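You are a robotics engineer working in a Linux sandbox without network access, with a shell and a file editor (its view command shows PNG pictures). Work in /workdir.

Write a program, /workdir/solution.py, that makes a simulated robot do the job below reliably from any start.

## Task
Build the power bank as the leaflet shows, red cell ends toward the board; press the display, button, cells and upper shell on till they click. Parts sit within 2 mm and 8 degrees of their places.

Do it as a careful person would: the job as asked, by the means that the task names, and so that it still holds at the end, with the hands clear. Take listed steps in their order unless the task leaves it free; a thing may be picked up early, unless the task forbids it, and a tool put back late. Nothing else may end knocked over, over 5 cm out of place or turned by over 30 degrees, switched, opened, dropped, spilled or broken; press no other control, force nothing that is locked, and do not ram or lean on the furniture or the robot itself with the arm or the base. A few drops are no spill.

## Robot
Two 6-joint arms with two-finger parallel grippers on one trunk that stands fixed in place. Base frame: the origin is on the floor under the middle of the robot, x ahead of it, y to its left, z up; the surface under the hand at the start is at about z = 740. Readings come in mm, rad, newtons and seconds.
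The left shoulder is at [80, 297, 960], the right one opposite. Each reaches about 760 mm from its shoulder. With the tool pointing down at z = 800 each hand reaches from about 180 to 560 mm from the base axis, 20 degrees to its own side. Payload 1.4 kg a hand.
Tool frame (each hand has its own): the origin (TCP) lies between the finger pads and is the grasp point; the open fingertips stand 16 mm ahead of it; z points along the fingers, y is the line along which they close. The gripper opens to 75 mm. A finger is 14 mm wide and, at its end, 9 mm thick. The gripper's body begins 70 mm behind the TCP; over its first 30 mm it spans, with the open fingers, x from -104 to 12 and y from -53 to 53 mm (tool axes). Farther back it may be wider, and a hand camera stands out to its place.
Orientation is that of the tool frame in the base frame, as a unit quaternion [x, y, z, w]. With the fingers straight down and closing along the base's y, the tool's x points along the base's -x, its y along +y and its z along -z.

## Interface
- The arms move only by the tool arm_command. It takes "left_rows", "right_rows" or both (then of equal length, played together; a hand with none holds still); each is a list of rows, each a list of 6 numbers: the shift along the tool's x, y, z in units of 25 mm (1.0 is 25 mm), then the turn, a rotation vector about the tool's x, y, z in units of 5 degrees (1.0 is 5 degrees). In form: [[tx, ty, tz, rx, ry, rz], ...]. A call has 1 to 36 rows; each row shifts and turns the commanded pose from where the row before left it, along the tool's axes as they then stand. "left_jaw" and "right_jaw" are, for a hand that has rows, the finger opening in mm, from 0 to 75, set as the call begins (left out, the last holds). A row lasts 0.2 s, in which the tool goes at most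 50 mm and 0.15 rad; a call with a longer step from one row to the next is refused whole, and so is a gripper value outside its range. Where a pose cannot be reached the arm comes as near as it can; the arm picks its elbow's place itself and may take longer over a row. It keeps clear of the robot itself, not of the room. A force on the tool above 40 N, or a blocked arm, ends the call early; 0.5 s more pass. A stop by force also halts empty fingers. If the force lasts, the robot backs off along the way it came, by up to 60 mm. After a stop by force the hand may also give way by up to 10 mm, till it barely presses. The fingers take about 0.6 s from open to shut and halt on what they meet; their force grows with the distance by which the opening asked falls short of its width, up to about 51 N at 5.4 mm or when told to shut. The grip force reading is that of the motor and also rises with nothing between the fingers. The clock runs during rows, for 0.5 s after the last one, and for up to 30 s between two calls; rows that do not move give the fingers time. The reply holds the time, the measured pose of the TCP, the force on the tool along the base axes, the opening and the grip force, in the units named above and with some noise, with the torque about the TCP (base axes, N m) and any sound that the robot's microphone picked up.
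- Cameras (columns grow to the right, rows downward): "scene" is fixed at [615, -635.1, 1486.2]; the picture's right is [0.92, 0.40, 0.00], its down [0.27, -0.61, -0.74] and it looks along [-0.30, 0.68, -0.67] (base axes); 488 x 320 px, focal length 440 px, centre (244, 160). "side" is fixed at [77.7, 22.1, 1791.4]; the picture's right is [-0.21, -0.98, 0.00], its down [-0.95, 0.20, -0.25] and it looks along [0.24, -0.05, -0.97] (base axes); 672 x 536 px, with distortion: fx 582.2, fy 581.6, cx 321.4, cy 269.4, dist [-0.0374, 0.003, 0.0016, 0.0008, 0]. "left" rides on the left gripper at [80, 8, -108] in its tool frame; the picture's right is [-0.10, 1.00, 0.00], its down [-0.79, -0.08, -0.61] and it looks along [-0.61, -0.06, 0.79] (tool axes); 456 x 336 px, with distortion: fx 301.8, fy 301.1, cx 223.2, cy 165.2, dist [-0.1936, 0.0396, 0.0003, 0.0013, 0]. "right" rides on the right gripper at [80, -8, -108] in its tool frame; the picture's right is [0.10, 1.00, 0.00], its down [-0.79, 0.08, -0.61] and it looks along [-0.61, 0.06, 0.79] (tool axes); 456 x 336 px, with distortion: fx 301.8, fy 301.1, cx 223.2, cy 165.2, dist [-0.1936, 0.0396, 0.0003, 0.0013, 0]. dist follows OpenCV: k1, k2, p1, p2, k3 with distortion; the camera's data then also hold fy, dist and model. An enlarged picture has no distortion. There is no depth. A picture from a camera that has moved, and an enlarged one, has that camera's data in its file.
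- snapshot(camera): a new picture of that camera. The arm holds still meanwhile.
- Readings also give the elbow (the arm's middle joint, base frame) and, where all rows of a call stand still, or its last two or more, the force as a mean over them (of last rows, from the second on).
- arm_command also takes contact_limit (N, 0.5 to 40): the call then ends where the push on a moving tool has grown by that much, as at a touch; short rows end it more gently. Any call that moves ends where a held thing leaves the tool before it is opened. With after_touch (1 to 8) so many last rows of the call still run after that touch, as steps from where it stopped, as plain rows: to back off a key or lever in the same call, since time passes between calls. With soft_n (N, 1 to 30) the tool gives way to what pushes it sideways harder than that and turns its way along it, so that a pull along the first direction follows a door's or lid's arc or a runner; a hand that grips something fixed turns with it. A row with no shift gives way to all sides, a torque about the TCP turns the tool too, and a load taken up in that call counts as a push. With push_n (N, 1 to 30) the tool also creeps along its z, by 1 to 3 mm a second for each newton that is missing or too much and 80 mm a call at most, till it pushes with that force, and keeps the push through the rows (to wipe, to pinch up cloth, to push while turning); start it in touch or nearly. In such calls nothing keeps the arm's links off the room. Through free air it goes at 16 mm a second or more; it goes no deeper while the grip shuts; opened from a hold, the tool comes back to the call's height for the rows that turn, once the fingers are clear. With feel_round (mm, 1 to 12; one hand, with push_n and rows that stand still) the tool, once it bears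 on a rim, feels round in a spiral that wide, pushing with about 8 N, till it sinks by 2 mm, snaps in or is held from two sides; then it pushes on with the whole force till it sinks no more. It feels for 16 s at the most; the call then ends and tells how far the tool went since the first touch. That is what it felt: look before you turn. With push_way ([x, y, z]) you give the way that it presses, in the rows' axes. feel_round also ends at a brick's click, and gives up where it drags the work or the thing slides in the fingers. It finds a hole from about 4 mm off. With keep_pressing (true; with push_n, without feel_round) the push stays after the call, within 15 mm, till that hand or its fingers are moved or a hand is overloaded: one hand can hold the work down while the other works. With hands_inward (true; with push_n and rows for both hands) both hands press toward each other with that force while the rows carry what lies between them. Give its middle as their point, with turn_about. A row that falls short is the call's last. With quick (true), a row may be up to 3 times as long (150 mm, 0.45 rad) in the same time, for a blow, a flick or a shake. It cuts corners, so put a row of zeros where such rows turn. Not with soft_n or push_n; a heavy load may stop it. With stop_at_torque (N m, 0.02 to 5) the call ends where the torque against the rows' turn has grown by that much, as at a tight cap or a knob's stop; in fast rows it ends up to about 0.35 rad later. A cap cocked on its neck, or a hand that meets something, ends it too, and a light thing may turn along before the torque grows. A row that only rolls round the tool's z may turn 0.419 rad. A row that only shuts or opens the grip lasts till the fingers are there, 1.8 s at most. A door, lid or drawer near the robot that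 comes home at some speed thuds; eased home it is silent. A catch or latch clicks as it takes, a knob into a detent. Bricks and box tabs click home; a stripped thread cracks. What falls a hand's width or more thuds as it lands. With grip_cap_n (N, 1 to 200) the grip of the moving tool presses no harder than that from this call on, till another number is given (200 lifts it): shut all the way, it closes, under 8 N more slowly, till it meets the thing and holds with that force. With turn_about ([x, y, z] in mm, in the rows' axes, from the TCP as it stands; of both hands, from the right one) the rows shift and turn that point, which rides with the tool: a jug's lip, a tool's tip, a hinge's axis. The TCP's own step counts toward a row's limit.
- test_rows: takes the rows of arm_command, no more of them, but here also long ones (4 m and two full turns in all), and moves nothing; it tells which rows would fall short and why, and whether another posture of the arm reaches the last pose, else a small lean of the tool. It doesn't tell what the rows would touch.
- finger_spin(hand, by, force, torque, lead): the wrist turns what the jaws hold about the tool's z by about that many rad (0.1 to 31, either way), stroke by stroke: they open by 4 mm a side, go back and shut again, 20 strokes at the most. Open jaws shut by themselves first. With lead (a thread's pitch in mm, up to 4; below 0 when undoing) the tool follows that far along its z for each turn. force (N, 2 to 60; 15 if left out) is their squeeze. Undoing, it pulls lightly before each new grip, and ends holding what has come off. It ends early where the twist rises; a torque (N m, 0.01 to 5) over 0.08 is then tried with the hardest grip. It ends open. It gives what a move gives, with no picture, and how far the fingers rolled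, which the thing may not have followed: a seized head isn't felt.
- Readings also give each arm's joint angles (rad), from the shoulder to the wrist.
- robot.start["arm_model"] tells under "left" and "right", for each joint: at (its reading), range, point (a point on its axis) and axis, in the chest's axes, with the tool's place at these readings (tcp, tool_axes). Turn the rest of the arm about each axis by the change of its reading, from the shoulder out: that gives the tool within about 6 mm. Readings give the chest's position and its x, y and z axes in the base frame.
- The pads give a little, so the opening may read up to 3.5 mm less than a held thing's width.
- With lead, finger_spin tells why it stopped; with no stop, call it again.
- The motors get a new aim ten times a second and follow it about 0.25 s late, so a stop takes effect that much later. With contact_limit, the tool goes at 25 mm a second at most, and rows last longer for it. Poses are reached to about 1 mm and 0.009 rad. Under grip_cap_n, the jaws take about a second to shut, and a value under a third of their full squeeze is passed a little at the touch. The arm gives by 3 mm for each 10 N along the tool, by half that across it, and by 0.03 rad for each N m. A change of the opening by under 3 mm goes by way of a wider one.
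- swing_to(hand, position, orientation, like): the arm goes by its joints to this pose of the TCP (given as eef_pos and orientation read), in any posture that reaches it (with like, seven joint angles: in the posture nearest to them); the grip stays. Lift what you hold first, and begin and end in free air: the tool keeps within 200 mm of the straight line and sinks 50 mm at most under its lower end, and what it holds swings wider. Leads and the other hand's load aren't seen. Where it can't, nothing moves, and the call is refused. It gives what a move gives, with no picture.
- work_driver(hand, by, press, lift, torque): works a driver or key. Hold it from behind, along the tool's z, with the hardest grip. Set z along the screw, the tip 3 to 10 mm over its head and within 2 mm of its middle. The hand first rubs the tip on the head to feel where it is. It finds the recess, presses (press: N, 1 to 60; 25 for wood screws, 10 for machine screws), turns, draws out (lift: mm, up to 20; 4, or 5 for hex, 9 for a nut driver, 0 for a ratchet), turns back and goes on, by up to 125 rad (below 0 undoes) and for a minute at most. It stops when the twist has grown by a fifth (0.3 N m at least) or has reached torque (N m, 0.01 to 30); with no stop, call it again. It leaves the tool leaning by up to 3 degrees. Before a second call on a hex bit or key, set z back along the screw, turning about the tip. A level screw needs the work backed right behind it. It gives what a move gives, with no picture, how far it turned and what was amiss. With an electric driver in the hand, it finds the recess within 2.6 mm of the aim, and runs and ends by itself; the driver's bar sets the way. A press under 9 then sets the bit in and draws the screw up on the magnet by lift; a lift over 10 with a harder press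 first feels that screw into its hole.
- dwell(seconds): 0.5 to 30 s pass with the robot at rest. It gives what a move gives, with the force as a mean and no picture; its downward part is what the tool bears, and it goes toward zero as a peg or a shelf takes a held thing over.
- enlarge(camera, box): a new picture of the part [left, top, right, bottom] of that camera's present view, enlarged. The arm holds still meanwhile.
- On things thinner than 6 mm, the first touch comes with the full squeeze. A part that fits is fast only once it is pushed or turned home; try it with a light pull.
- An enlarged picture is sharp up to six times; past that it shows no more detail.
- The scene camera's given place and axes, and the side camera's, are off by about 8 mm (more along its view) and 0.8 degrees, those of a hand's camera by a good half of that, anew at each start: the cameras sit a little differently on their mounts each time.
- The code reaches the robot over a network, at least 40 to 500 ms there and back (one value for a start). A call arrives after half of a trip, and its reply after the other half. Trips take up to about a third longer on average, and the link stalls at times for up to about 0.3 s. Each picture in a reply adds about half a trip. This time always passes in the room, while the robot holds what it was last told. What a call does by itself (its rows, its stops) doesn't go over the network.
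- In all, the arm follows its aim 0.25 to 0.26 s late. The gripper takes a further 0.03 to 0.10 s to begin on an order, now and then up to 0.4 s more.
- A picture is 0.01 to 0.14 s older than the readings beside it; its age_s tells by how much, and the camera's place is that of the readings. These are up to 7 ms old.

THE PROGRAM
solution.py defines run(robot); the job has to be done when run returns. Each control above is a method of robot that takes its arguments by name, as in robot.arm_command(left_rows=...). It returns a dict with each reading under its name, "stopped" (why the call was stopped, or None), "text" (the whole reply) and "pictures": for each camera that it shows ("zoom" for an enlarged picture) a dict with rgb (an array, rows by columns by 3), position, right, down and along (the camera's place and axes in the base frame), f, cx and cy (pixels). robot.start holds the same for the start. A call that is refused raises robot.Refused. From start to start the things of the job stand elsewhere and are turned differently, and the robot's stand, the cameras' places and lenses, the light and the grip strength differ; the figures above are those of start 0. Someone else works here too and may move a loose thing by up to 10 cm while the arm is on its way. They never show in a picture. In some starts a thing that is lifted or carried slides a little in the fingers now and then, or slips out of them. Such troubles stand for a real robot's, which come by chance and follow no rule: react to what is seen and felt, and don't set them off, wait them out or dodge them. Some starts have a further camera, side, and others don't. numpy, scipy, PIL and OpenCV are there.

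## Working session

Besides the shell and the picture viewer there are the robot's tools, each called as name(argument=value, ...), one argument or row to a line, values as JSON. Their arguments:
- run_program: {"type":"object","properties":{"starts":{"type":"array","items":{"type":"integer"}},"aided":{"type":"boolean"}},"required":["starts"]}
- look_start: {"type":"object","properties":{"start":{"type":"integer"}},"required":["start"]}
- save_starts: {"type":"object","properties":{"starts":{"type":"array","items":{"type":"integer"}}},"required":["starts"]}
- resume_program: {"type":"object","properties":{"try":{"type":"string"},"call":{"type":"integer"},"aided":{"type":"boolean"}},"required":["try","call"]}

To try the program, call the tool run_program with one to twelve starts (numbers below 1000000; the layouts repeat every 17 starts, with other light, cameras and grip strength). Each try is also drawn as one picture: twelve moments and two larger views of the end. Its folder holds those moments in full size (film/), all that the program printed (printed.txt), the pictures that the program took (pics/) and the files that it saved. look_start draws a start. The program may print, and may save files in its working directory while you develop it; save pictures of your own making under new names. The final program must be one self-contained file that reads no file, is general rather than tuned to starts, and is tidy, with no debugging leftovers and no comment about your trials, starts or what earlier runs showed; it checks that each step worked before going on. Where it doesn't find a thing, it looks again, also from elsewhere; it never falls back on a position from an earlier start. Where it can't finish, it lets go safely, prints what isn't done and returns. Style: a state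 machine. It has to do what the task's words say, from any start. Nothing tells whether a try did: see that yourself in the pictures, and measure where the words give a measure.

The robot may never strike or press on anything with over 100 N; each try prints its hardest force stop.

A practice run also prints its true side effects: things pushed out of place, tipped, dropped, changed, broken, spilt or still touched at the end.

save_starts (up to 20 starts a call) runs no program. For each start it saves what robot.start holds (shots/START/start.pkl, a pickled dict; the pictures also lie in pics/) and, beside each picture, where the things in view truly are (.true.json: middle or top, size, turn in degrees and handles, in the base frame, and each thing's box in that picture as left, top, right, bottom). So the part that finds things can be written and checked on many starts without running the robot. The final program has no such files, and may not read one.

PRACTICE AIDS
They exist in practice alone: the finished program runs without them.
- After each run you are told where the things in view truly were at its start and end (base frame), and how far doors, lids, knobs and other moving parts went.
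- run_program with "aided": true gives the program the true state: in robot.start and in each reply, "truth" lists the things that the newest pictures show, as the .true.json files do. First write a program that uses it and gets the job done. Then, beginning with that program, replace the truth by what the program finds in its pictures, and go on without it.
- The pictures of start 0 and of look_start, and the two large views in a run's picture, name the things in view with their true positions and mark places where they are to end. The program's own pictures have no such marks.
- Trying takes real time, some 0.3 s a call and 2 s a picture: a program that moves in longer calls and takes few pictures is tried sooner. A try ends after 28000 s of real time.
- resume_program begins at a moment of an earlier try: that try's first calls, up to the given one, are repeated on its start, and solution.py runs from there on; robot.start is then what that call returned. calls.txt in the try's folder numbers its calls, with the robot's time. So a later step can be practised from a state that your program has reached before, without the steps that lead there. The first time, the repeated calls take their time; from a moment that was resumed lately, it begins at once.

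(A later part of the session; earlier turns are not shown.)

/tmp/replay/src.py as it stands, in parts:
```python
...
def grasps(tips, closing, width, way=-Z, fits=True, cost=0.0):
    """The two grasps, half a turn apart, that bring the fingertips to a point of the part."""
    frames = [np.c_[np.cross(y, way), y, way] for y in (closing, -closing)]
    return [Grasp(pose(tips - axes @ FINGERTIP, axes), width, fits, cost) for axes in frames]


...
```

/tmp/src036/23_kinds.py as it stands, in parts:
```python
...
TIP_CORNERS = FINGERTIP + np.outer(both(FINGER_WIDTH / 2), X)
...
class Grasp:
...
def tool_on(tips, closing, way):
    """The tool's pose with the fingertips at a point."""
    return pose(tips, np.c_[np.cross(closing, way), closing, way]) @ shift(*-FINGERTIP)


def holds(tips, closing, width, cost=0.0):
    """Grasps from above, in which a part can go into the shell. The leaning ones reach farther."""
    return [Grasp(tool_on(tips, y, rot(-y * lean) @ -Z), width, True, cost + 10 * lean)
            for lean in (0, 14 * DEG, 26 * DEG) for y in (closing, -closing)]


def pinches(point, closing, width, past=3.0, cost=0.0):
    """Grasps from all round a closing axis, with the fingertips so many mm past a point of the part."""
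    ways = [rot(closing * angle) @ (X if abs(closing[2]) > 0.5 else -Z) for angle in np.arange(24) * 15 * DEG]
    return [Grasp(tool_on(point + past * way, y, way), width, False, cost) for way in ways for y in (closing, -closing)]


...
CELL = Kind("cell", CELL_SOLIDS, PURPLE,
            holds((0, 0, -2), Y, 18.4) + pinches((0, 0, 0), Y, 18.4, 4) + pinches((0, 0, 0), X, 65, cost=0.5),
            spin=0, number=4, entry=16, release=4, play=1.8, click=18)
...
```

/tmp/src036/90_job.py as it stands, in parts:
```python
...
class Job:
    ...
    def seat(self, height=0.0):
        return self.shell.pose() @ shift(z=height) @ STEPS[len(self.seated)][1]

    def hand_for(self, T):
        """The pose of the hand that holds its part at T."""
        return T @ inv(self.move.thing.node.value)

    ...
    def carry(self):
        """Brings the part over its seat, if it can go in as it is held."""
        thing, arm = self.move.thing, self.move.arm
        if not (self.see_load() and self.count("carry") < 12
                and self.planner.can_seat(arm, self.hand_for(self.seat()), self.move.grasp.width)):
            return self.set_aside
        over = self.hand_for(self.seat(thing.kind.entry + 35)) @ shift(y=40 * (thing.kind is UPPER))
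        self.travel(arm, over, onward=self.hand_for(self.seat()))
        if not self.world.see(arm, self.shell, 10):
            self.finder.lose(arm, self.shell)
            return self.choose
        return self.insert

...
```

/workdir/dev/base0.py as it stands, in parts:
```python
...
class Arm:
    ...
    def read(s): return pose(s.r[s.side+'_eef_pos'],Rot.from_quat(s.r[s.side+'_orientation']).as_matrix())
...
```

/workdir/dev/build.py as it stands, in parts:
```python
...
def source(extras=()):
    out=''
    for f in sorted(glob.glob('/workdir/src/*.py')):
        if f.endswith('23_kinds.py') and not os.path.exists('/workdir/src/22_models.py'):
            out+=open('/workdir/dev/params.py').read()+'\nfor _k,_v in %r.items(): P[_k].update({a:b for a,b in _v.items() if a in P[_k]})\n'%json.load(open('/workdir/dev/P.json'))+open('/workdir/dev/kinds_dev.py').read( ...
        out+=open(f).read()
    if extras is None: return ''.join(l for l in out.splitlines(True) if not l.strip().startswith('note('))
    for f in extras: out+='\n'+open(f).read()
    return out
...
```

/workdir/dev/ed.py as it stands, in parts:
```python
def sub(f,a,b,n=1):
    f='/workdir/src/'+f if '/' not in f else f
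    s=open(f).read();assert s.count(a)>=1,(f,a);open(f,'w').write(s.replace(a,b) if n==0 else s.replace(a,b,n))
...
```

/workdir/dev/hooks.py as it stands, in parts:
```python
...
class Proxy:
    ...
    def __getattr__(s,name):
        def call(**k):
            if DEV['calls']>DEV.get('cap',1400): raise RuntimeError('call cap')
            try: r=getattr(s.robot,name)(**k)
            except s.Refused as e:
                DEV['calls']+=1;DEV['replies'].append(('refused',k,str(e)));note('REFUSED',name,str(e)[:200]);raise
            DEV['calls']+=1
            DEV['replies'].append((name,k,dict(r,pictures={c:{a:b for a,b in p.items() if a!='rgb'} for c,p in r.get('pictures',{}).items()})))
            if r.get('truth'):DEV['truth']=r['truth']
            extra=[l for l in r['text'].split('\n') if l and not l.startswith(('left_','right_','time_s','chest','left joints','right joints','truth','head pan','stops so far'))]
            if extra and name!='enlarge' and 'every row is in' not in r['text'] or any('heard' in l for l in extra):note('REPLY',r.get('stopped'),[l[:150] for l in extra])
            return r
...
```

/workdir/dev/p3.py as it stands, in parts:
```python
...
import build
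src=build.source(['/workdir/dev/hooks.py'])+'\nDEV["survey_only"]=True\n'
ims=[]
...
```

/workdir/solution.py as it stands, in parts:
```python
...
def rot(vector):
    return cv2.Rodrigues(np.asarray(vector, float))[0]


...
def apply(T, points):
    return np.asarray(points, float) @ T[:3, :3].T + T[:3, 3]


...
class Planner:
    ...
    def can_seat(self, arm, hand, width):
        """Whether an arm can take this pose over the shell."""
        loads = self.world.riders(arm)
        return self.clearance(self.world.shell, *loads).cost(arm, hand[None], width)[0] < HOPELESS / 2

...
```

```bash
cd /workdir; cat > /tmp/e.py <<'E'
exec(open('/workdir/dev/ed.py').read())
sub('23_kinds.py','''def holds(tips, closing, width, cost=0.0):
    """Grasps from above, in which a part can go into the shell. The leaning ones reach farther."""
    return [Grasp(tool_on(tips, y, rot(-y * lean) @ -Z), width, True, cost + 10 * lean)
''','''def holds(tips, closing, width, cost=0.0, shallower=0.0):
    """Grasps from above, in which a part can go into the shell. The leaning ones reach farther, and may be shallower."""
    return [Grasp(tool_on(tips + shallower * math.sin(lean) * Z, y, rot(-y * lean) @ -Z), width, True, cost + 10 * lean)
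''')
sub('23_kinds.py','holds((0, 0, -2), Y, 18.4) + pinches((0, 0, 0), Y, 18.4, 4) + pinches((0, 0, 0), X, 65, cost=0.5),',
 'holds((0, 0, -2), Y, 18.4, shallower=3.5) + pinches((0, 0, 0), Y, 18.4, 4) + pinches((0, 0, 0), X, 65, cost=0.5),')
sub('90_job.py','''                and self.planner.can_seat(arm, self.hand_for(self.seat()), self.move.grasp.width)):
            return self.set_aside
''','''                and self.planner.can_seat(arm, self.hand_for(self.seat()), self.move.grasp.width)):
            if self.move.direct:
                self.planner.failures.append((arm, self.seat() @ self.move.grasp.G, 1))
            return self.set_aside
''')
sub('/workdir/dev/hooks.py',"DEV.get('cap',1400)","DEV.get('cap',2200)")
E
python3 /tmp/e.py; python3 dev/build.py dev/hooks.py; python3 -c "
exec(open('/workdir/solution.py').read().split('# ---- development hooks')[0])
for g in CELL.grasps[:6]: print(apply(g.G,TIP_CORNERS).round(1).tolist())
"; df -h /workdir | tail -1; du -sh runs
```

```text
[[7.0, 0.0, -2.0], [-7.0, 0.0, -2.0]]
[[-7.0, 0.0, -2.0], [7.0, 0.0, -2.0]]
[[6.8, 0.0, 0.5], [-6.8, 0.0, -2.8]]
[[-6.8, 0.0, 0.5], [6.8, 0.0, -2.8]]
[[6.3, 0.0, 2.6], [-6.3, 0.0, -3.5]]
[[-6.3, 0.0, 2.6], [6.3, 0.0, -3.5]]
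/dev/vda        252G  5.6G   76G   7% /
3.7G	runs
```

run_program(
  starts=[214,215,216,218,219,220,221,222,223,224,225,228],
)

```text
start 214: the program ran to its end; ended at 581 s after 364 calls; force stops 0; side effects: none; picture: runs/037_start214/film.png
truly, at the start (base frame, mm): white lower shell middle [339.0, -6.0, 747.0], turned -1.0 degrees; black contact bar middle [548.0, 92.0, 751.0], turned -178.0 degrees; yellow torch module middle [405.0, 158.0, 748.0], turned -10.0 degrees; green charger board middle [322.0, 67.0, 744.0], turned 76.0 degrees; blue charge display middle [349.0, -78.0, 747.0], turned -58.0 degrees; red button cap middle [513.0, 39.0, 751.0], turned -163.0 degrees; purple cell middle [290.0, 291.0, 749.0], turned -73.0 degrees; purple cell middle [463.0, 313.0, 749.0], turned -28.0 degrees; purple cell middle [333.0, 171.0, 749.0], turned -75.0 degrees; purple cell middle [447.0, -182.0, 752.0], turned -6.0 degrees; grey upper shell middle [353.0, 340.0, 748.0], turned 88.0 degrees
truly, at the end (base frame, mm): white lower shell middle [339.0, -5.0, 747.0], turned -2.0 degrees; black contact bar middle [548.0, 92.0, 751.0], turned -178.0 degrees; yellow torch module middle [254.0, -2.0, 751.0], turned -2.0 degrees; green charger board middle [322.0, 67.0, 744.0], turned 76.0 degrees; blue charge display middle [349.0, -78.0, 747.0], turned -58.0 degrees; red button cap middle [513.0, 39.0, 751.0], turned -163.0 degrees; purple cell middle [290.0, 291.0, 749.0], turned -73.0 degrees; purple cell middle [463.0, 313.0, 749.0], turned -28.0 degrees; purple cell middle [333.0, 171.0, 749.0], turned -75.0 degrees; purple cell middle [447.0, -182.0, 752.0], turned -6.0 degrees; grey upper shell middle [353.0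, 340.0, 748.0], turned 88.0 degrees; red test lead middle [370.0, -410.0, 743.0]
Not done, as the contact bar is out of reach. Still to be fitted: contact bar, board, display, button, cell, cell, cell, cell, upper shell.

start 215: the program ran to its end; ended at 1600 s after 729 calls; force stops 0; side effects: none; picture: runs/037_start215/film.png
truly, at the start (base frame, mm): white lower shell middle [434.0, 11.0, 747.0], turned -134.0 degrees; black contact bar middle [678.0, -113.0, 748.0], turned -10.0 degrees; yellow torch module middle [323.0, -88.0, 748.0], turned 55.0 degrees; green charger board middle [553.0, -222.0, 746.0], turned 104.0 degrees; blue charge display middle [478.0, -77.0, 750.0], turned -40.0 degrees; red button cap middle [598.0, -81.0, 751.0], turned 119.0 degrees; purple cell middle [615.0, -146.0, 752.0], turned -145.0 degrees; purple cell middle [385.0, -291.0, 752.0], turned -174.0 degrees; purple cell middle [556.0, 125.0, 749.0], turned -134.0 degrees; purple cell middle [465.0, -207.0, 752.0], turned 53.0 degrees; grey upper shell middle [508.0, 187.0, 748.0], turned -133.0 degrees; red banana plug middle [213.0, -394.0, 745.0], turned -135.0 degrees; red banana plug middle [168.0, -440.0, 745.0], turned -135.0 degrees; wiring chart middle [292.0, -802.0, 873.0], turned -135.0 degrees; red test lead middle [113.0, -340.0, 743.0]
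truly, at the end (base frame, mm): white lower shell middle [435.0, 13.0, 747.0], turned -135.0 degrees; black contact bar middle [442.0, 20.0, 750.0], turned -135.0 degrees; yellow torch module middle [495.0, 74.0, 751.0], turned -135.0 degrees; green charger board middle [381.0, -40.0, 749.0], turned -135.0 degrees; blue charge display middle [381.0, -30.0, 754.0], turned -134.0 degrees; red button cap middle [396.0, -44.0, 757.0], turned 170.0 degrees; purple cell middle [408.0, 2.0, 752.0], turned -135.0 degrees; purple cell middle [475.0, 37.0, 752.0], turned -135.0 degrees; purple cell middle [424.0, -14.0, 752.0], turned -135.0 degrees; purple cell middle [459.0, 53.0, 752.0], turned -135.0 degrees; grey upper shell middle [435.0, 13.0, 755.0], turned -135.0 degrees; red banana plug middle [213.0, -394.0, 745.0], turned -135.0 degrees
The power bank is built.

start 216: the program ran to its end; ended at 1508 s after 745 calls; force stops 0; side effects: none; picture: runs/037_start216/film.png
truly, at the start (base frame, mm): white lower shell middle [295.0, -72.0, 747.0], turned -94.0 degrees; black contact bar middle [446.0, 87.0, 748.0], turned 125.0 degrees; yellow torch module middle [493.0, 111.0, 748.0], turned 20.0 degrees; green charger board middle [317.0, -237.0, 744.0], turned -103.0 degrees; blue charge display middle [394.0, -321.0, 747.0], turned -167.0 degrees; red button cap middle [593.0, 26.0, 751.0], turned 90.0 degrees; purple cell middle [499.0, -112.0, 752.0], turned 122.0 degrees; purple cell middle [600.0, -72.0, 752.0], turned -11.0 degrees; purple cell middle [492.0, 211.0, 749.0], turned 13.0 degrees; purple cell middle [565.0, -147.0, 749.0], turned 49.0 degrees; grey upper shell middle [614.0, 190.0, 748.0], turned -143.0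 degrees; red banana plug middle [213.0, -324.0, 745.0], turned -135.0 degrees; red test lead middle [113.0, -269.0, 743.0]; red banana plug middle [168.0, -369.0, 745.0], turned -135.0 degrees
truly, at the end (base frame, mm): white lower shell middle [292.0, -75.0, 747.0], turned -93.0 degrees; black contact bar middle [293.0, -66.0, 750.0], turned 87.0 degrees; yellow torch module middle [297.0, 10.0, 751.0], turned -93.0 degrees; green charger board middle [287.0, -151.0, 749.0], turned -94.0 degrees; blue charge display middle [281.0, -143.0, 754.0], turned -94.0 degrees; red button cap middle [301.0, -145.0, 757.0], turned -142.0 degrees; purple cell middle [306.0, -30.0, 752.0], turned -93.0 degrees; purple cell middle [280.0, -101.0, 752.0], turned -93.0 degrees; purple cell middle [284.0, -29.0, 752.0], turned -93.0 degrees; purple cell middle [302.0, -102.0, 752.0], turned -93.0 degrees; grey upper shell middle [292.0, -75.0, 755.0], turned -93.0 degrees; red banana plug middle [213.0, -324.0, 745.0], turned -135.0 degrees; red banana plug middle [168.0, -369.0, 745.0], turned -135.0 degrees
The power bank is built.

start 218: the program ran to its end; ended at 1088 s after 562 calls; force stops 0; side effects: none; picture: runs/037_start218/film.png
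truly, at the start (base frame, mm): white lower shell middle [277.0, 0.0, 747.0], turned -75.0 degrees; black contact bar middle [464.0, -266.0, 748.0], turned 173.0 degrees; yellow torch module middle [327.0, -134.0, 748.0], turned -68.0 degrees; green charger board middle [457.0, -31.0, 747.0], turned -139.0 degrees; blue charge display middle [324.0, -251.0, 747.0], turned 149.0 degrees; red button cap middle [470.0, 275.0, 748.0], turned -52.0 degrees; purple cell middle [511.0, 177.0, 752.0], turned 91.0 degrees; purple cell middle [462.0, -115.0, 752.0], turned 168.0 degrees; purple cell middle [535.0, 235.0, 752.0], turned -2.0 degrees; purple cell middle [414.0, 327.0, 749.0], turned 106.0 degrees; grey upper shell middle [306.0, 238.0, 748.0], turned 67.0 degrees; red banana plug middle [429.0, -378.0, 745.0], turned -90.0 degrees; red test lead middle [320.0, -410.0, 743.0]; leaflet middle [691.0, 32.0, 873.0], turned -90.0 degrees; red banana plug middle [429.0, -442.0, 745.0], turned -90.0 degrees
truly, at the end (base frame, mm): white lower shell middle [275.0, 1.0, 747.0], turned -76.0 degrees; black contact bar middle [273.0, 10.0, 750.0], turned -76.0 degrees; yellow torch module middle [254.0, 84.0, 751.0], turned -76.0 degrees; green charger board middle [293.0, -74.0, 749.0], turned -76.0 degrees; blue charge display middle [285.0, -68.0, 754.0], turned -76.0 degrees; red button cap middle [304.0, -63.0, 757.0], turned -123.0 degrees; purple cell middle [254.0, 42.0, 752.0], turned -76.0 degrees; purple cell middle [275.0, 48.0, 752.0], turned -76.0 degrees; purple cell middle [293.0, -22.0, 752.0], turned -76.0 degrees; purple cell middle [271.0, -27.0, 752.0], turned -76.0 degrees; grey upper shell middle [275.0, 1.0, 755.0], turned -76.0 degrees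; red test lead middle [320.0, -410.0, 743.0]; red banana plug middle [429.0, -378.0, 745.0], turned -90.0 degrees
The power bank is built.

start 219: the program ran to its end; ended at 1550 s after 766 calls; force stops 0; side effects: none; picture: runs/037_start219/film.png
truly, at the start (base frame, mm): white lower shell middle [491.0, 150.0, 747.0], turned 85.0 degrees; black contact bar middle [704.0, -41.0, 750.0], turned -45.0 degrees; yellow torch module middle [489.0, 2.0, 748.0], turned -134.0 degrees; green charger board middle [606.0, 48.0, 747.0], turned -80.0 degrees; blue charge display middle [595.0, 142.0, 750.0], turned 130.0 degrees; red button cap middle [639.0, 110.0, 751.0], turned -109.0 degrees; purple cell middle [547.0, 432.0, 749.0], turned -97.0 degrees; purple cell middle [503.0, -78.0, 749.0], turned -13.0 degrees; purple cell middle [393.0, 276.0, 749.0], turned 41.0 degrees; purple cell middle [409.0, 191.0, 749.0], turned 74.0 degrees; grey upper shell middle [412.0, 424.0, 748.0], turned 118.0 degrees; red test lead middle [470.0, -310.0, 743.0]; red banana plug middle [579.0, -342.0, 745.0], turned -90.0 degrees; black banana plug middle [580.0, -408.0, 745.0], turned -90.0 degrees; red banana plug middle [579.0, -278.0, 745.0], turned -90.0 degrees
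truly, at the end (base frame, mm): white lower shell middle [495.0, 146.0, 747.0], turned 85.0 degrees; black contact bar middle [494.0, 137.0, 750.0], turned 85.0 degrees; yellow torch module middle [487.0, 61.0, 751.0], turned 85.0 degrees; green charger board middle [502.0, 222.0, 749.0], turned 85.0 degrees; blue charge display middle [508.0, 215.0, 754.0], turned 85.0 degrees; red button cap middle [488.0, 217.0, 757.0], turned -173.0 degrees; purple cell middle [508.0, 172.0, 752.0], turned 85.0 degrees; purple cell middle [486.0, 174.0, 752.0], turned 84.0 degrees; purple cell middle [502.0, 100.0, 752.0], turned 84.0 degrees; purple cell middle [480.0, 102.0, 752.0], turned 85.0 degrees; grey upper shell middle [495.0, 146.0, 755.0], turned 85.0 degrees
Interrupted: the left arm was stopped: out of reach
The power bank is built.

start 220: the program ran to its end; ended at 1340 s after 670 calls; force stops 0; side effects: none; picture: runs/037_start220/film.png
truly, at the start (base frame, mm): white lower shell middle [275.0, -23.0, 747.0], turned -101.0 degrees; black contact bar middle [421.0, -160.0, 742.0], turned 79.0 degrees; yellow torch module middle [203.0, 141.0, 748.0], turned 102.0 degrees; green charger board middle [533.0, 82.0, 744.0], turned -164.0 degrees; blue charge display middle [494.0, 185.0, 749.0], turned -108.0 degrees; red button cap middle [249.0, 158.0, 748.0], turned -49.0 degrees; purple cell middle [462.0, 87.0, 752.0], turned 79.0 degrees; purple cell middle [305.0, -156.0, 749.0], turned -165.0 degrees; purple cell middle [273.0, 145.0, 749.0], turned 107.0 degrees; purple cell middle [484.0, -199.0, 749.0], turned 2.0 degrees; grey upper shell middle [301.0, 327.0, 748.0], turned 44.0 degrees; red test lead middle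 [270.0, -360.0, 743.0]; red banana plug middle [379.0, -392.0, 745.0], turned -90.0 degrees; red banana plug middle [379.0, -328.0, 745.0], turned -90.0 degrees; black banana plug middle [380.0, -458.0, 745.0], turned -90.0 degrees; leaflet middle [682.0, 43.0, 873.0], turned -91.0 degrees
truly, at the end (base frame, mm): white lower shell middle [274.0, -24.0, 747.0], turned -101.0 degrees; black contact bar middle [277.0, -15.0, 750.0], turned -101.0 degrees; yellow torch module middle [291.0, 60.0, 751.0], turned -100.0 degrees; green charger board middle [260.0, -100.0, 749.0], turned -101.0 degrees; blue charge display middle [255.0, -91.0, 754.0], turned -101.0 degrees; red button cap middle [274.0, -95.0, 757.0], turned 31.0 degrees; purple cell middle [258.0, -48.0, 752.0], turned -101.0 degrees; purple cell middle [272.0, 22.0, 752.0], turned -101.0 degrees; purple cell middle [294.0, 18.0, 752.0], turned -101.0 degrees; purple cell middle [280.0, -53.0, 752.0], turned -100.0 degrees; grey upper shell middle [274.0, -24.0, 755.0], turned -101.0 degrees; red banana plug middle [379.0, -328.0, 745.0], turned -90.0 degrees; red test lead middle [270.0, -360.0, 743.0]; red banana plug middle [379.0, -392.0, 745.0], turned -90.0 degrees
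Interrupted: the left arm was stopped: stopped in row 10 (left hand): the held thing left the tool; the commanded pose is now the measured one
The power bank is built.

start 221: the program ran to its end; ended at 1604 s after 777 calls; force stops 0; side effects: none; picture: runs/037_start221/film.png
truly, at the start (base frame, mm): white lower shell middle [291.0, -83.0, 747.0], turned -114.0 degrees; black contact bar middle [553.0, 36.0, 744.0], turned 0.0 degrees; yellow torch module middle [435.0, 43.0, 751.0], turned 63.0 degrees; green charger board middle [380.0, 233.0, 746.0], turned -154.0 degrees; blue charge display middle [491.0, -74.0, 750.0], turned 47.0 degrees; red button cap middle [223.0, 167.0, 748.0], turned -58.0 degrees; purple cell middle [290.0, 221.0, 749.0], turned 165.0 degrees; purple cell middle [381.0, 158.0, 751.0], turned -175.0 degrees; purple cell middle [511.0, 203.0, 752.0], turned -150.0 degrees; purple cell middle [272.0, 325.0, 749.0], turned -97.0 degrees; grey upper shell middle [329.0, 409.0, 748.0], turned -6.0 degrees; red test lead middle [320.0, -360.0, 743.0]; red banana plug middle [430.0, -392.0, 745.0], turned -90.0 degrees; black banana plug middle [430.0, -458.0, 745.0], turned -90.0 degrees; red banana plug middle [430.0, -328.0, 745.0], turned -90.0 degrees
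truly, at the end (base frame, mm): white lower shell middle [284.0, -80.0, 747.0], turned -113.0 degrees; black contact bar middle [287.0, -71.0, 750.0], turned 67.0 degrees; yellow torch module middle [317.0, -2.0, 751.0], turned -113.0 degrees; green charger board middle [253.0, -151.0, 749.0], turned -113.0 degrees; blue charge display middle [250.0, -141.0, 754.0], turned 66.0 degrees; red button cap middle [268.0, -149.0, 757.0], turned -154.0 degrees; purple cell middle [283.0, -109.0, 752.0], turned -113.0 degrees; purple cell middle [312.0, -43.0, 752.0], turned -113.0 degrees; purple cell middle [263.0, -100.0, 752.0], turned -113.0 degrees; purple cell middle [291.0, -34.0, 752.0], turned -113.0 degrees; grey upper shell middle [284.0, -80.0, 755.0], turned -113.0 degrees; red test lead middle [320.0, -360.0, 743.0]; red banana plug middle [430.0, -328.0, 745.0], turned -90.0 degrees; red banana plug middle [430.0, -392.0, 745.0], turned -90.0 degrees
The power bank is built.

start 222: the program ran to its end; ended at 1541 s after 775 calls; force stops 0; side effects: none; picture: runs/037_start222/film.png
truly, at the start (base frame, mm): white lower shell middle [349.0, -147.0, 747.0], turned -82.0 degrees; black contact bar middle [502.0, 121.0, 751.0], turned -130.0 degrees; yellow torch module middle [544.0, 15.0, 751.0], turned -92.0 degrees; green charger board middle [604.0, -37.0, 746.0], turned -24.0 degrees; blue charge display middle [598.0, 15.0, 749.0], turned 51.0 degrees; red button cap middle [548.0, 122.0, 751.0], turned -168.0 degrees; purple cell middle [369.0, 188.0, 749.0], turned -71.0 degrees; purple cell middle [382.0, 55.0, 749.0], turned -103.0 degrees; purple cell middle [422.0, 192.0, 749.0], turned -91.0 degrees; purple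 cell middle [314.0, 126.0, 749.0], turned -104.0 degrees; grey upper shell middle [417.0, 357.0, 748.0], turned 21.0 degrees; red test lead middle [370.0, -410.0, 743.0]; red banana plug middle [479.0, -378.0, 745.0], turned -90.0 degrees; red banana plug middle [479.0, -442.0, 745.0], turned -90.0 degrees
truly, at the end (base frame, mm): white lower shell middle [353.0, -145.0, 747.0], turned -81.0 degrees; black contact bar middle [352.0, -135.0, 750.0], turned 99.0 degrees; yellow torch module middle [340.0, -60.0, 751.0], turned -82.0 degrees; green charger board middle [365.0, -221.0, 749.0], turned -81.0 degrees; blue charge display middle [357.0, -214.0, 754.0], turned -81.0 degrees; red button cap middle [377.0, -211.0, 757.0], turned -157.0 degrees; purple cell middle [368.0, -169.0, 752.0], turned -81.0 degrees; purple cell middle [336.0, -102.0, 752.0], turned -81.0 degrees; purple cell middle [347.0, -173.0, 752.0], turned -81.0 degrees; purple cell middle [358.0, -98.0, 752.0], turned -81.0 degrees; grey upper shell middle [353.0, -145.0, 755.0], turned -81.0 degrees; red test lead middle [370.0, -410.0, 743.0]
The power bank is built.

start 223: the program ran to its end; ended at 1310 s after 680 calls; force stops 0; side effects: none; picture: runs/037_start223/film.png
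truly, at the start (base frame, mm): white lower shell middle [315.0, 25.0, 747.0], turned -90.0 degrees; black contact bar middle [371.0, -212.0, 748.0], turned -145.0 degrees; yellow torch module middle [345.0, -143.0, 748.0], turned 169.0 degrees; green charger board middle [487.0, -149.0, 747.0], turned 102.0 degrees; blue charge display middle [509.0, 67.0, 750.0], turned -28.0 degrees; red button cap middle [574.0, -142.0, 748.0], turned 50.0 degrees; purple cell middle [388.0, 109.0, 752.0], turned 2.0 degrees; purple cell middle [486.0, -68.0, 752.0], turned -109.0 degrees; purple cell middle [361.0, -18.0, 749.0], turned -110.0 degrees; purple cell middle [264.0, -138.0, 749.0], turned -56.0 degrees; grey upper shell middle [284.0, 285.0, 748.0], turned -68.0 degrees; red test lead middle [320.0, -410.0, 743.0]; red banana plug middle [430.0, -442.0, 745.0], turned -90.0 degrees; red banana plug middle [430.0, -378.0, 745.0], turned -90.0 degrees; black banana plug middle [430.0, -508.0, 745.0], turned -90.0 degrees
truly, at the end (base frame, mm): white lower shell middle [309.0, 35.0, 747.0], turned -91.0 degrees; black contact bar middle [309.0, 45.0, 750.0], turned -91.0 degrees; yellow torch module middle [310.0, 121.0, 751.0], turned -91.0 degrees; green charger board middle [307.0, -41.0, 749.0], turned -91.0 degrees; blue charge display middle [300.0, -34.0, 754.0], turned -91.0 degrees; red button cap middle [320.0, -34.0, 757.0], turned -38.0 degrees; purple cell middle [298.0, 80.0, 752.0], turned -91.0 degrees; purple cell middle [320.0, 80.0, 752.0], turned -91.0 degrees; purple cell middle [297.0, 8.0, 752.0], turned -91.0 degrees; purple cell middle [319.0, 8.0, 752.0], turned -91.0 degrees; grey upper shell middle [309.0, 35.0, 755.0], turned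 -91.0 degrees; red test lead middle [320.0, -410.0, 743.0]; red banana plug middle [430.0, -378.0, 745.0], turned -90.0 degrees
The power bank is built.

start 224: the program ran to its end; ended at 1414 s after 584 calls; force stops 0; side effects: none; picture: runs/037_start224/film.png
truly, at the start (base frame, mm): white lower shell middle [306.0, 31.0, 747.0], turned 90.0 degrees; black contact bar middle [278.0, -243.0, 748.0], turned -81.0 degrees; yellow torch module middle [456.0, -237.0, 748.0], turned -101.0 degrees; green charger board middle [243.0, 76.0, 744.0], turned -87.0 degrees; blue charge display middle [273.0, -109.0, 747.0], turned -74.0 degrees; red button cap middle [391.0, -38.0, 751.0], turned -22.0 degrees; purple cell middle [247.0, 182.0, 749.0], turned 37.0 degrees; purple cell middle [447.0, 66.0, 752.0], turned -70.0 degrees; purple cell middle [465.0, -42.0, 752.0], turned 19.0 degrees; purple cell middle [536.0, 234.0, 752.0], turned 93.0 degrees; grey upper shell middle [331.0, 304.0, 748.0], turned 93.0 degrees; red test lead middle [320.0, -410.0, 743.0]; red banana plug middle [430.0, -378.0, 745.0], turned -90.0 degrees; leaflet middle [706.0, 81.0, 873.0], turned -86.0 degrees
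truly, at the end (base frame, mm): white lower shell middle [311.0, 29.0, 747.0], turned 90.0 degrees; black contact bar middle [311.0, 20.0, 750.0], turned -89.0 degrees; yellow torch module middle [312.0, -56.0, 751.0], turned 90.0 degrees; green charger board middle [311.0, 105.0, 749.0], turned 91.0 degrees; blue charge display middle [318.0, 98.0, 754.0], turned -90.0 degrees; red button cap middle [298.0, 98.0, 757.0], turned -79.0 degrees; purple cell middle [300.0, 56.0, 752.0], turned 90.0 degrees; purple cell middle [322.0, 56.0, 752.0], turned 90.0 degrees; purple cell middle [322.0, -16.0, 752.0], turned 90.0 degrees; purple cell middle [300.0, -16.0, 752.0], turned 90.0 degrees; grey upper shell middle [311.0, 29.0, 755.0], turned 90.0 degrees; red test lead middle [320.0, -410.0, 743.0]; red banana plug middle [430.0, -378.0, 745.0], turned -90.0 degrees
The power bank is built.

start 225: the program ran to its end; ended at 1494 s after 776 calls; force stops 0; side effects: none; picture: runs/037_start225/film.png
truly, at the start (base frame, mm): white lower shell middle [429.0, 41.0, 747.0], turned -131.0 degrees; black contact bar middle [477.0, -11.0, 751.0], turned 106.0 degrees; yellow torch module middle [300.0, -179.0, 748.0], turned 48.0 degrees; green charger board middle [458.0, -85.0, 747.0], turned -76.0 degrees; blue charge display middle [649.0, -68.0, 747.0], turned 169.0 degrees; red button cap middle [360.0, -63.0, 748.0], turned 35.0 degrees; purple cell middle [503.0, 203.0, 749.0], turned 100.0 degrees; purple cell middle [700.0, 50.0, 752.0], turned 51.0 degrees; purple cell middle [588.0, -96.0, 752.0], turned -108.0 degrees; purple cell middle [273.0, -24.0, 749.0], turned 87.0 degrees; grey upper shell middle [657.0, 209.0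, 748.0], turned 147.0 degrees; red banana plug middle [213.0, -324.0, 745.0], turned -135.0 degrees; red test lead middle [113.0, -269.0, 743.0]; red banana plug middle [168.0, -369.0, 745.0], turned -135.0 degrees
truly, at the end (base frame, mm): white lower shell middle [427.0, 45.0, 747.0], turned -133.0 degrees; black contact bar middle [434.0, 52.0, 750.0], turned 46.0 degrees; yellow torch module middle [486.0, 106.0, 751.0], turned -133.0 degrees; green charger board middle [375.0, -10.0, 749.0], turned -133.0 degrees; blue charge display middle [375.0, 0.0, 754.0], turned -133.0 degrees; red button cap middle [389.0, -14.0, 757.0], turned -93.0 degrees; purple cell middle [467.0, 70.0, 752.0], turned -133.0 degrees; purple cell middle [417.0, 18.0, 752.0], turned -133.0 degrees; purple cell middle [401.0, 33.0, 752.0], turned -133.0 degrees; purple cell middle [450.0, 85.0, 752.0], turned -134.0 degrees; grey upper shell middle [427.0, 45.0, 755.0], turned -133.0 degrees; red banana plug middle [213.0, -324.0, 745.0], turned -135.0 degrees; red banana plug middle [168.0, -369.0, 745.0], turned -135.0 degrees
Interrupted: the left arm was stopped: stopped in row 9 (left hand): the held thing left the tool; the commanded pose is now the measured one
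The power bank is built.

start 228: the program ran to its end; ended at 2129 s after 995 calls; force stops 0; side effects: none; picture: runs/037_start228/film.png
truly, at the start (base frame, mm): white lower shell middle [465.0, 50.0, 747.0], turned 136.0 degrees; black contact bar middle [347.0, -94.0, 748.0], turned -102.0 degrees; yellow torch module middle [321.0, -12.0, 748.0], turned 81.0 degrees; green charger board middle [383.0, 15.0, 744.0], turned -40.0 degrees; blue charge display middle [383.0, -263.0, 750.0], turned 126.0 degrees; red button cap middle [349.0, -393.0, 748.0], turned -60.0 degrees; purple cell middle [566.0, 40.0, 751.0], turned 119.0 degrees; purple cell middle [285.0, -176.0, 749.0], turned -12.0 degrees; purple cell middle [500.0, -141.0, 752.0], turned -65.0 degrees; purple cell middle [698.0, 142.0, 749.0], turned -49.0 degrees; grey upper shell middle [555.0, 165.0, 748.0], turned 43.0 degrees; red banana plug middle [213.0, -394.0, 745.0], turned -135.0 degrees; red test lead middle [113.0, -340.0, 743.0]; red banana plug middle [168.0, -440.0, 745.0], turned -135.0 degrees
truly, at the end (base frame, mm): white lower shell middle [469.0, 51.0, 747.0], turned 135.0 degrees; black contact bar middle [476.0, 44.0, 750.0], turned -44.0 degrees; yellow torch module middle [530.0, -10.0, 751.0], turned 135.0 degrees; green charger board middle [416.0, 105.0, 749.0], turned 135.0 degrees; blue charge display middle [426.0, 104.0, 754.0], turned -45.0 degrees; red button cap middle [412.0, 90.0, 757.0], turned 67.0 degrees; purple cell middle [509.0, 27.0, 752.0], turned 135.0 degrees; purple cell middle [458.0, 77.0, 752.0], turned 135.0 degrees; purple cell middle [494.0, 11.0, 752.0], turned 135.0 degrees; purple cell middle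 [443.0, 62.0, 752.0], turned 135.0 degrees; grey upper shell middle [469.0, 51.0, 755.0], turned 135.0 degrees; red banana plug middle [213.0, -394.0, 745.0], turned -135.0 degrees
The power bank is built.
```

```bash
cd /workdir; python3 dev/s.py '037_start214'; grep -n "THING" runs/037_start214/notes.txt; cat dev/n.sh; cat dev/s.py
```

```text
== 037_start214 is out of reach. Still to be fitted: contact bar, board, display, button, cell, cell, cell, cell, upper shell.
184 torc L0 2: 
189 torc L0 2: a2 g(-1,2,-1) 
203 torc L0 5: a1 g(1,-2,-1) 
217 torc L1~ 6: 
222 torc L1~ 6: a2 g(-1,0,-0) 
236 torc L6~ 6: a2 g(1,0,0) 
251 torc L104~ 7: a1 g(1,-1,2) aside 
279 torc R1 2: 
288 torc R1 2: a2 g(1,3,-1) a2 D-0(-0.4,1.4) c0 I=0.51 
318 cont R94~ 15: ?con 
338 cont R6 2: ?con 
361 cont L0 inf:
132:177 THING lower shell [338.3, 1.9, 747.6] -0.10 [-0.0, -0.0, -1.0]
133:177 THING upper shell [342.6, 349.9, 748.1] 89.92 [-0.0, -0.0, -1.0]
134:177 THING board [319.6, 74.5, 744.0] 77.83 [-0.0, -0.0, -1.0]
135:177 THING torch [401.1, 168.1, 748.4] -8.55 [-0.0, -0.0, -1.0]
136:177 THING cell [327.9, 179.8, 748.8] -74.15 [-0.0, -0.0, -1.0]
137:177 THING cell [281.0, 299.6, 749.4] -71.58 [-0.0, -0.0, -1.0]
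138:177 THING cell [456.0, 327.6, 749.2] -26.67 [-0.0, -0.0, -1.0]
139:177 THING cell [451.6, -172.3, 751.1] -5.15 [-0.0, -0.0, -1.0]
140:177 THING display [349.5, -70.3, 747.3] 122.98 [-0.0, -0.0, -1.0]
141:177 THING contact bar [482.9, -506.3, 742.5] 91.25 [1.0, 0.0, 0.0]
142:177 THING button [512.9, 50.7, 750.1] 2.98 [-0.0, -0.0, -1.0]
#!/bin/bash
# n.sh run from to : notes without the detail lines
grep -v "  see\|  rec\|THING" /workdir/runs/$1/notes.txt | awk -v a=${2:-0} -v b=${3:-99999} '$1>=a && $1<=b' | cut -c1-${4:-150}
"""s.py pattern: one line per move"""
import sys,glob,re
for d in sorted(glob.glob('/workdir/runs/'+sys.argv[1])):
    print('==',d.split('/')[-1],open(d+'/printed.txt').read().strip()[-110:].replace('\n',' | '));out=[];al=0
    lo,hi=(int(sys.argv[2]),int(sys.argv[3])) if len(sys.argv)>3 else (0,1e9)
    for l in open(d+'/notes.txt'):
        w=l.split()
        if len(w)<2 or not w[0].isdigit() or not lo<=int(w[0])<=hi: continue
        nums=lambda:re.findall(r'-?\d+\.\d+|inf',l)
        if w[1]=='align': al+=1;continue
        if w[1] in('see','rec','THING','in','left','right','real','width'): continue
        if al: out.append('a%d'%al);al=0
        if w[1]=='MOVE': out.append('\n%s %s %s%s%s %.0f:'%(w[0],w[2][:4],w[-4][0].upper(),w[-3],'' if w[-2]=='True' else '~',float(w[-1])))
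        elif w[1]=='at': n=nums();out.append('g(%.0f,%.0f,%.0f)'%tuple(map(float,n[:3])))
        elif w[1]=='down': n=nums();out.append('D%.0f(%.1f,%.1f)'%tuple(map(float,n[:3])))
        elif w[1]=='caught?': out.append('c%.0f'%float(nums()[-1])+'?'*(w[2]=='False'))
        elif w[1]=='pushed': n=nums();out.append('PUSH(%.0f,%.0f,%.0f)'%tuple(map(float,n[:3])))
        elif w[1]=='BLIND': out.append('B')
        elif w[1]=='pressed': out.append('P%.0f'%float(nums()[2]))
        elif w[1]=='fingertips': out.append('F%.0f'%float(nums()[2]))
        elif w[1]=='INSPECT': out.append('I=%s'%nums()[0])
        elif w[1]=='set': out.append('aside')
        elif w[1]=='UNSEEN': out.append('?'+w[2][:3])
        elif w[1]=='REPLY': out.append('!' if 'snap' in l else '<%s>'%l[10:70].strip())
        else: out.append('<%s>'%l[:80].strip())
    print(' '.join(out).lstrip('\n'))
```

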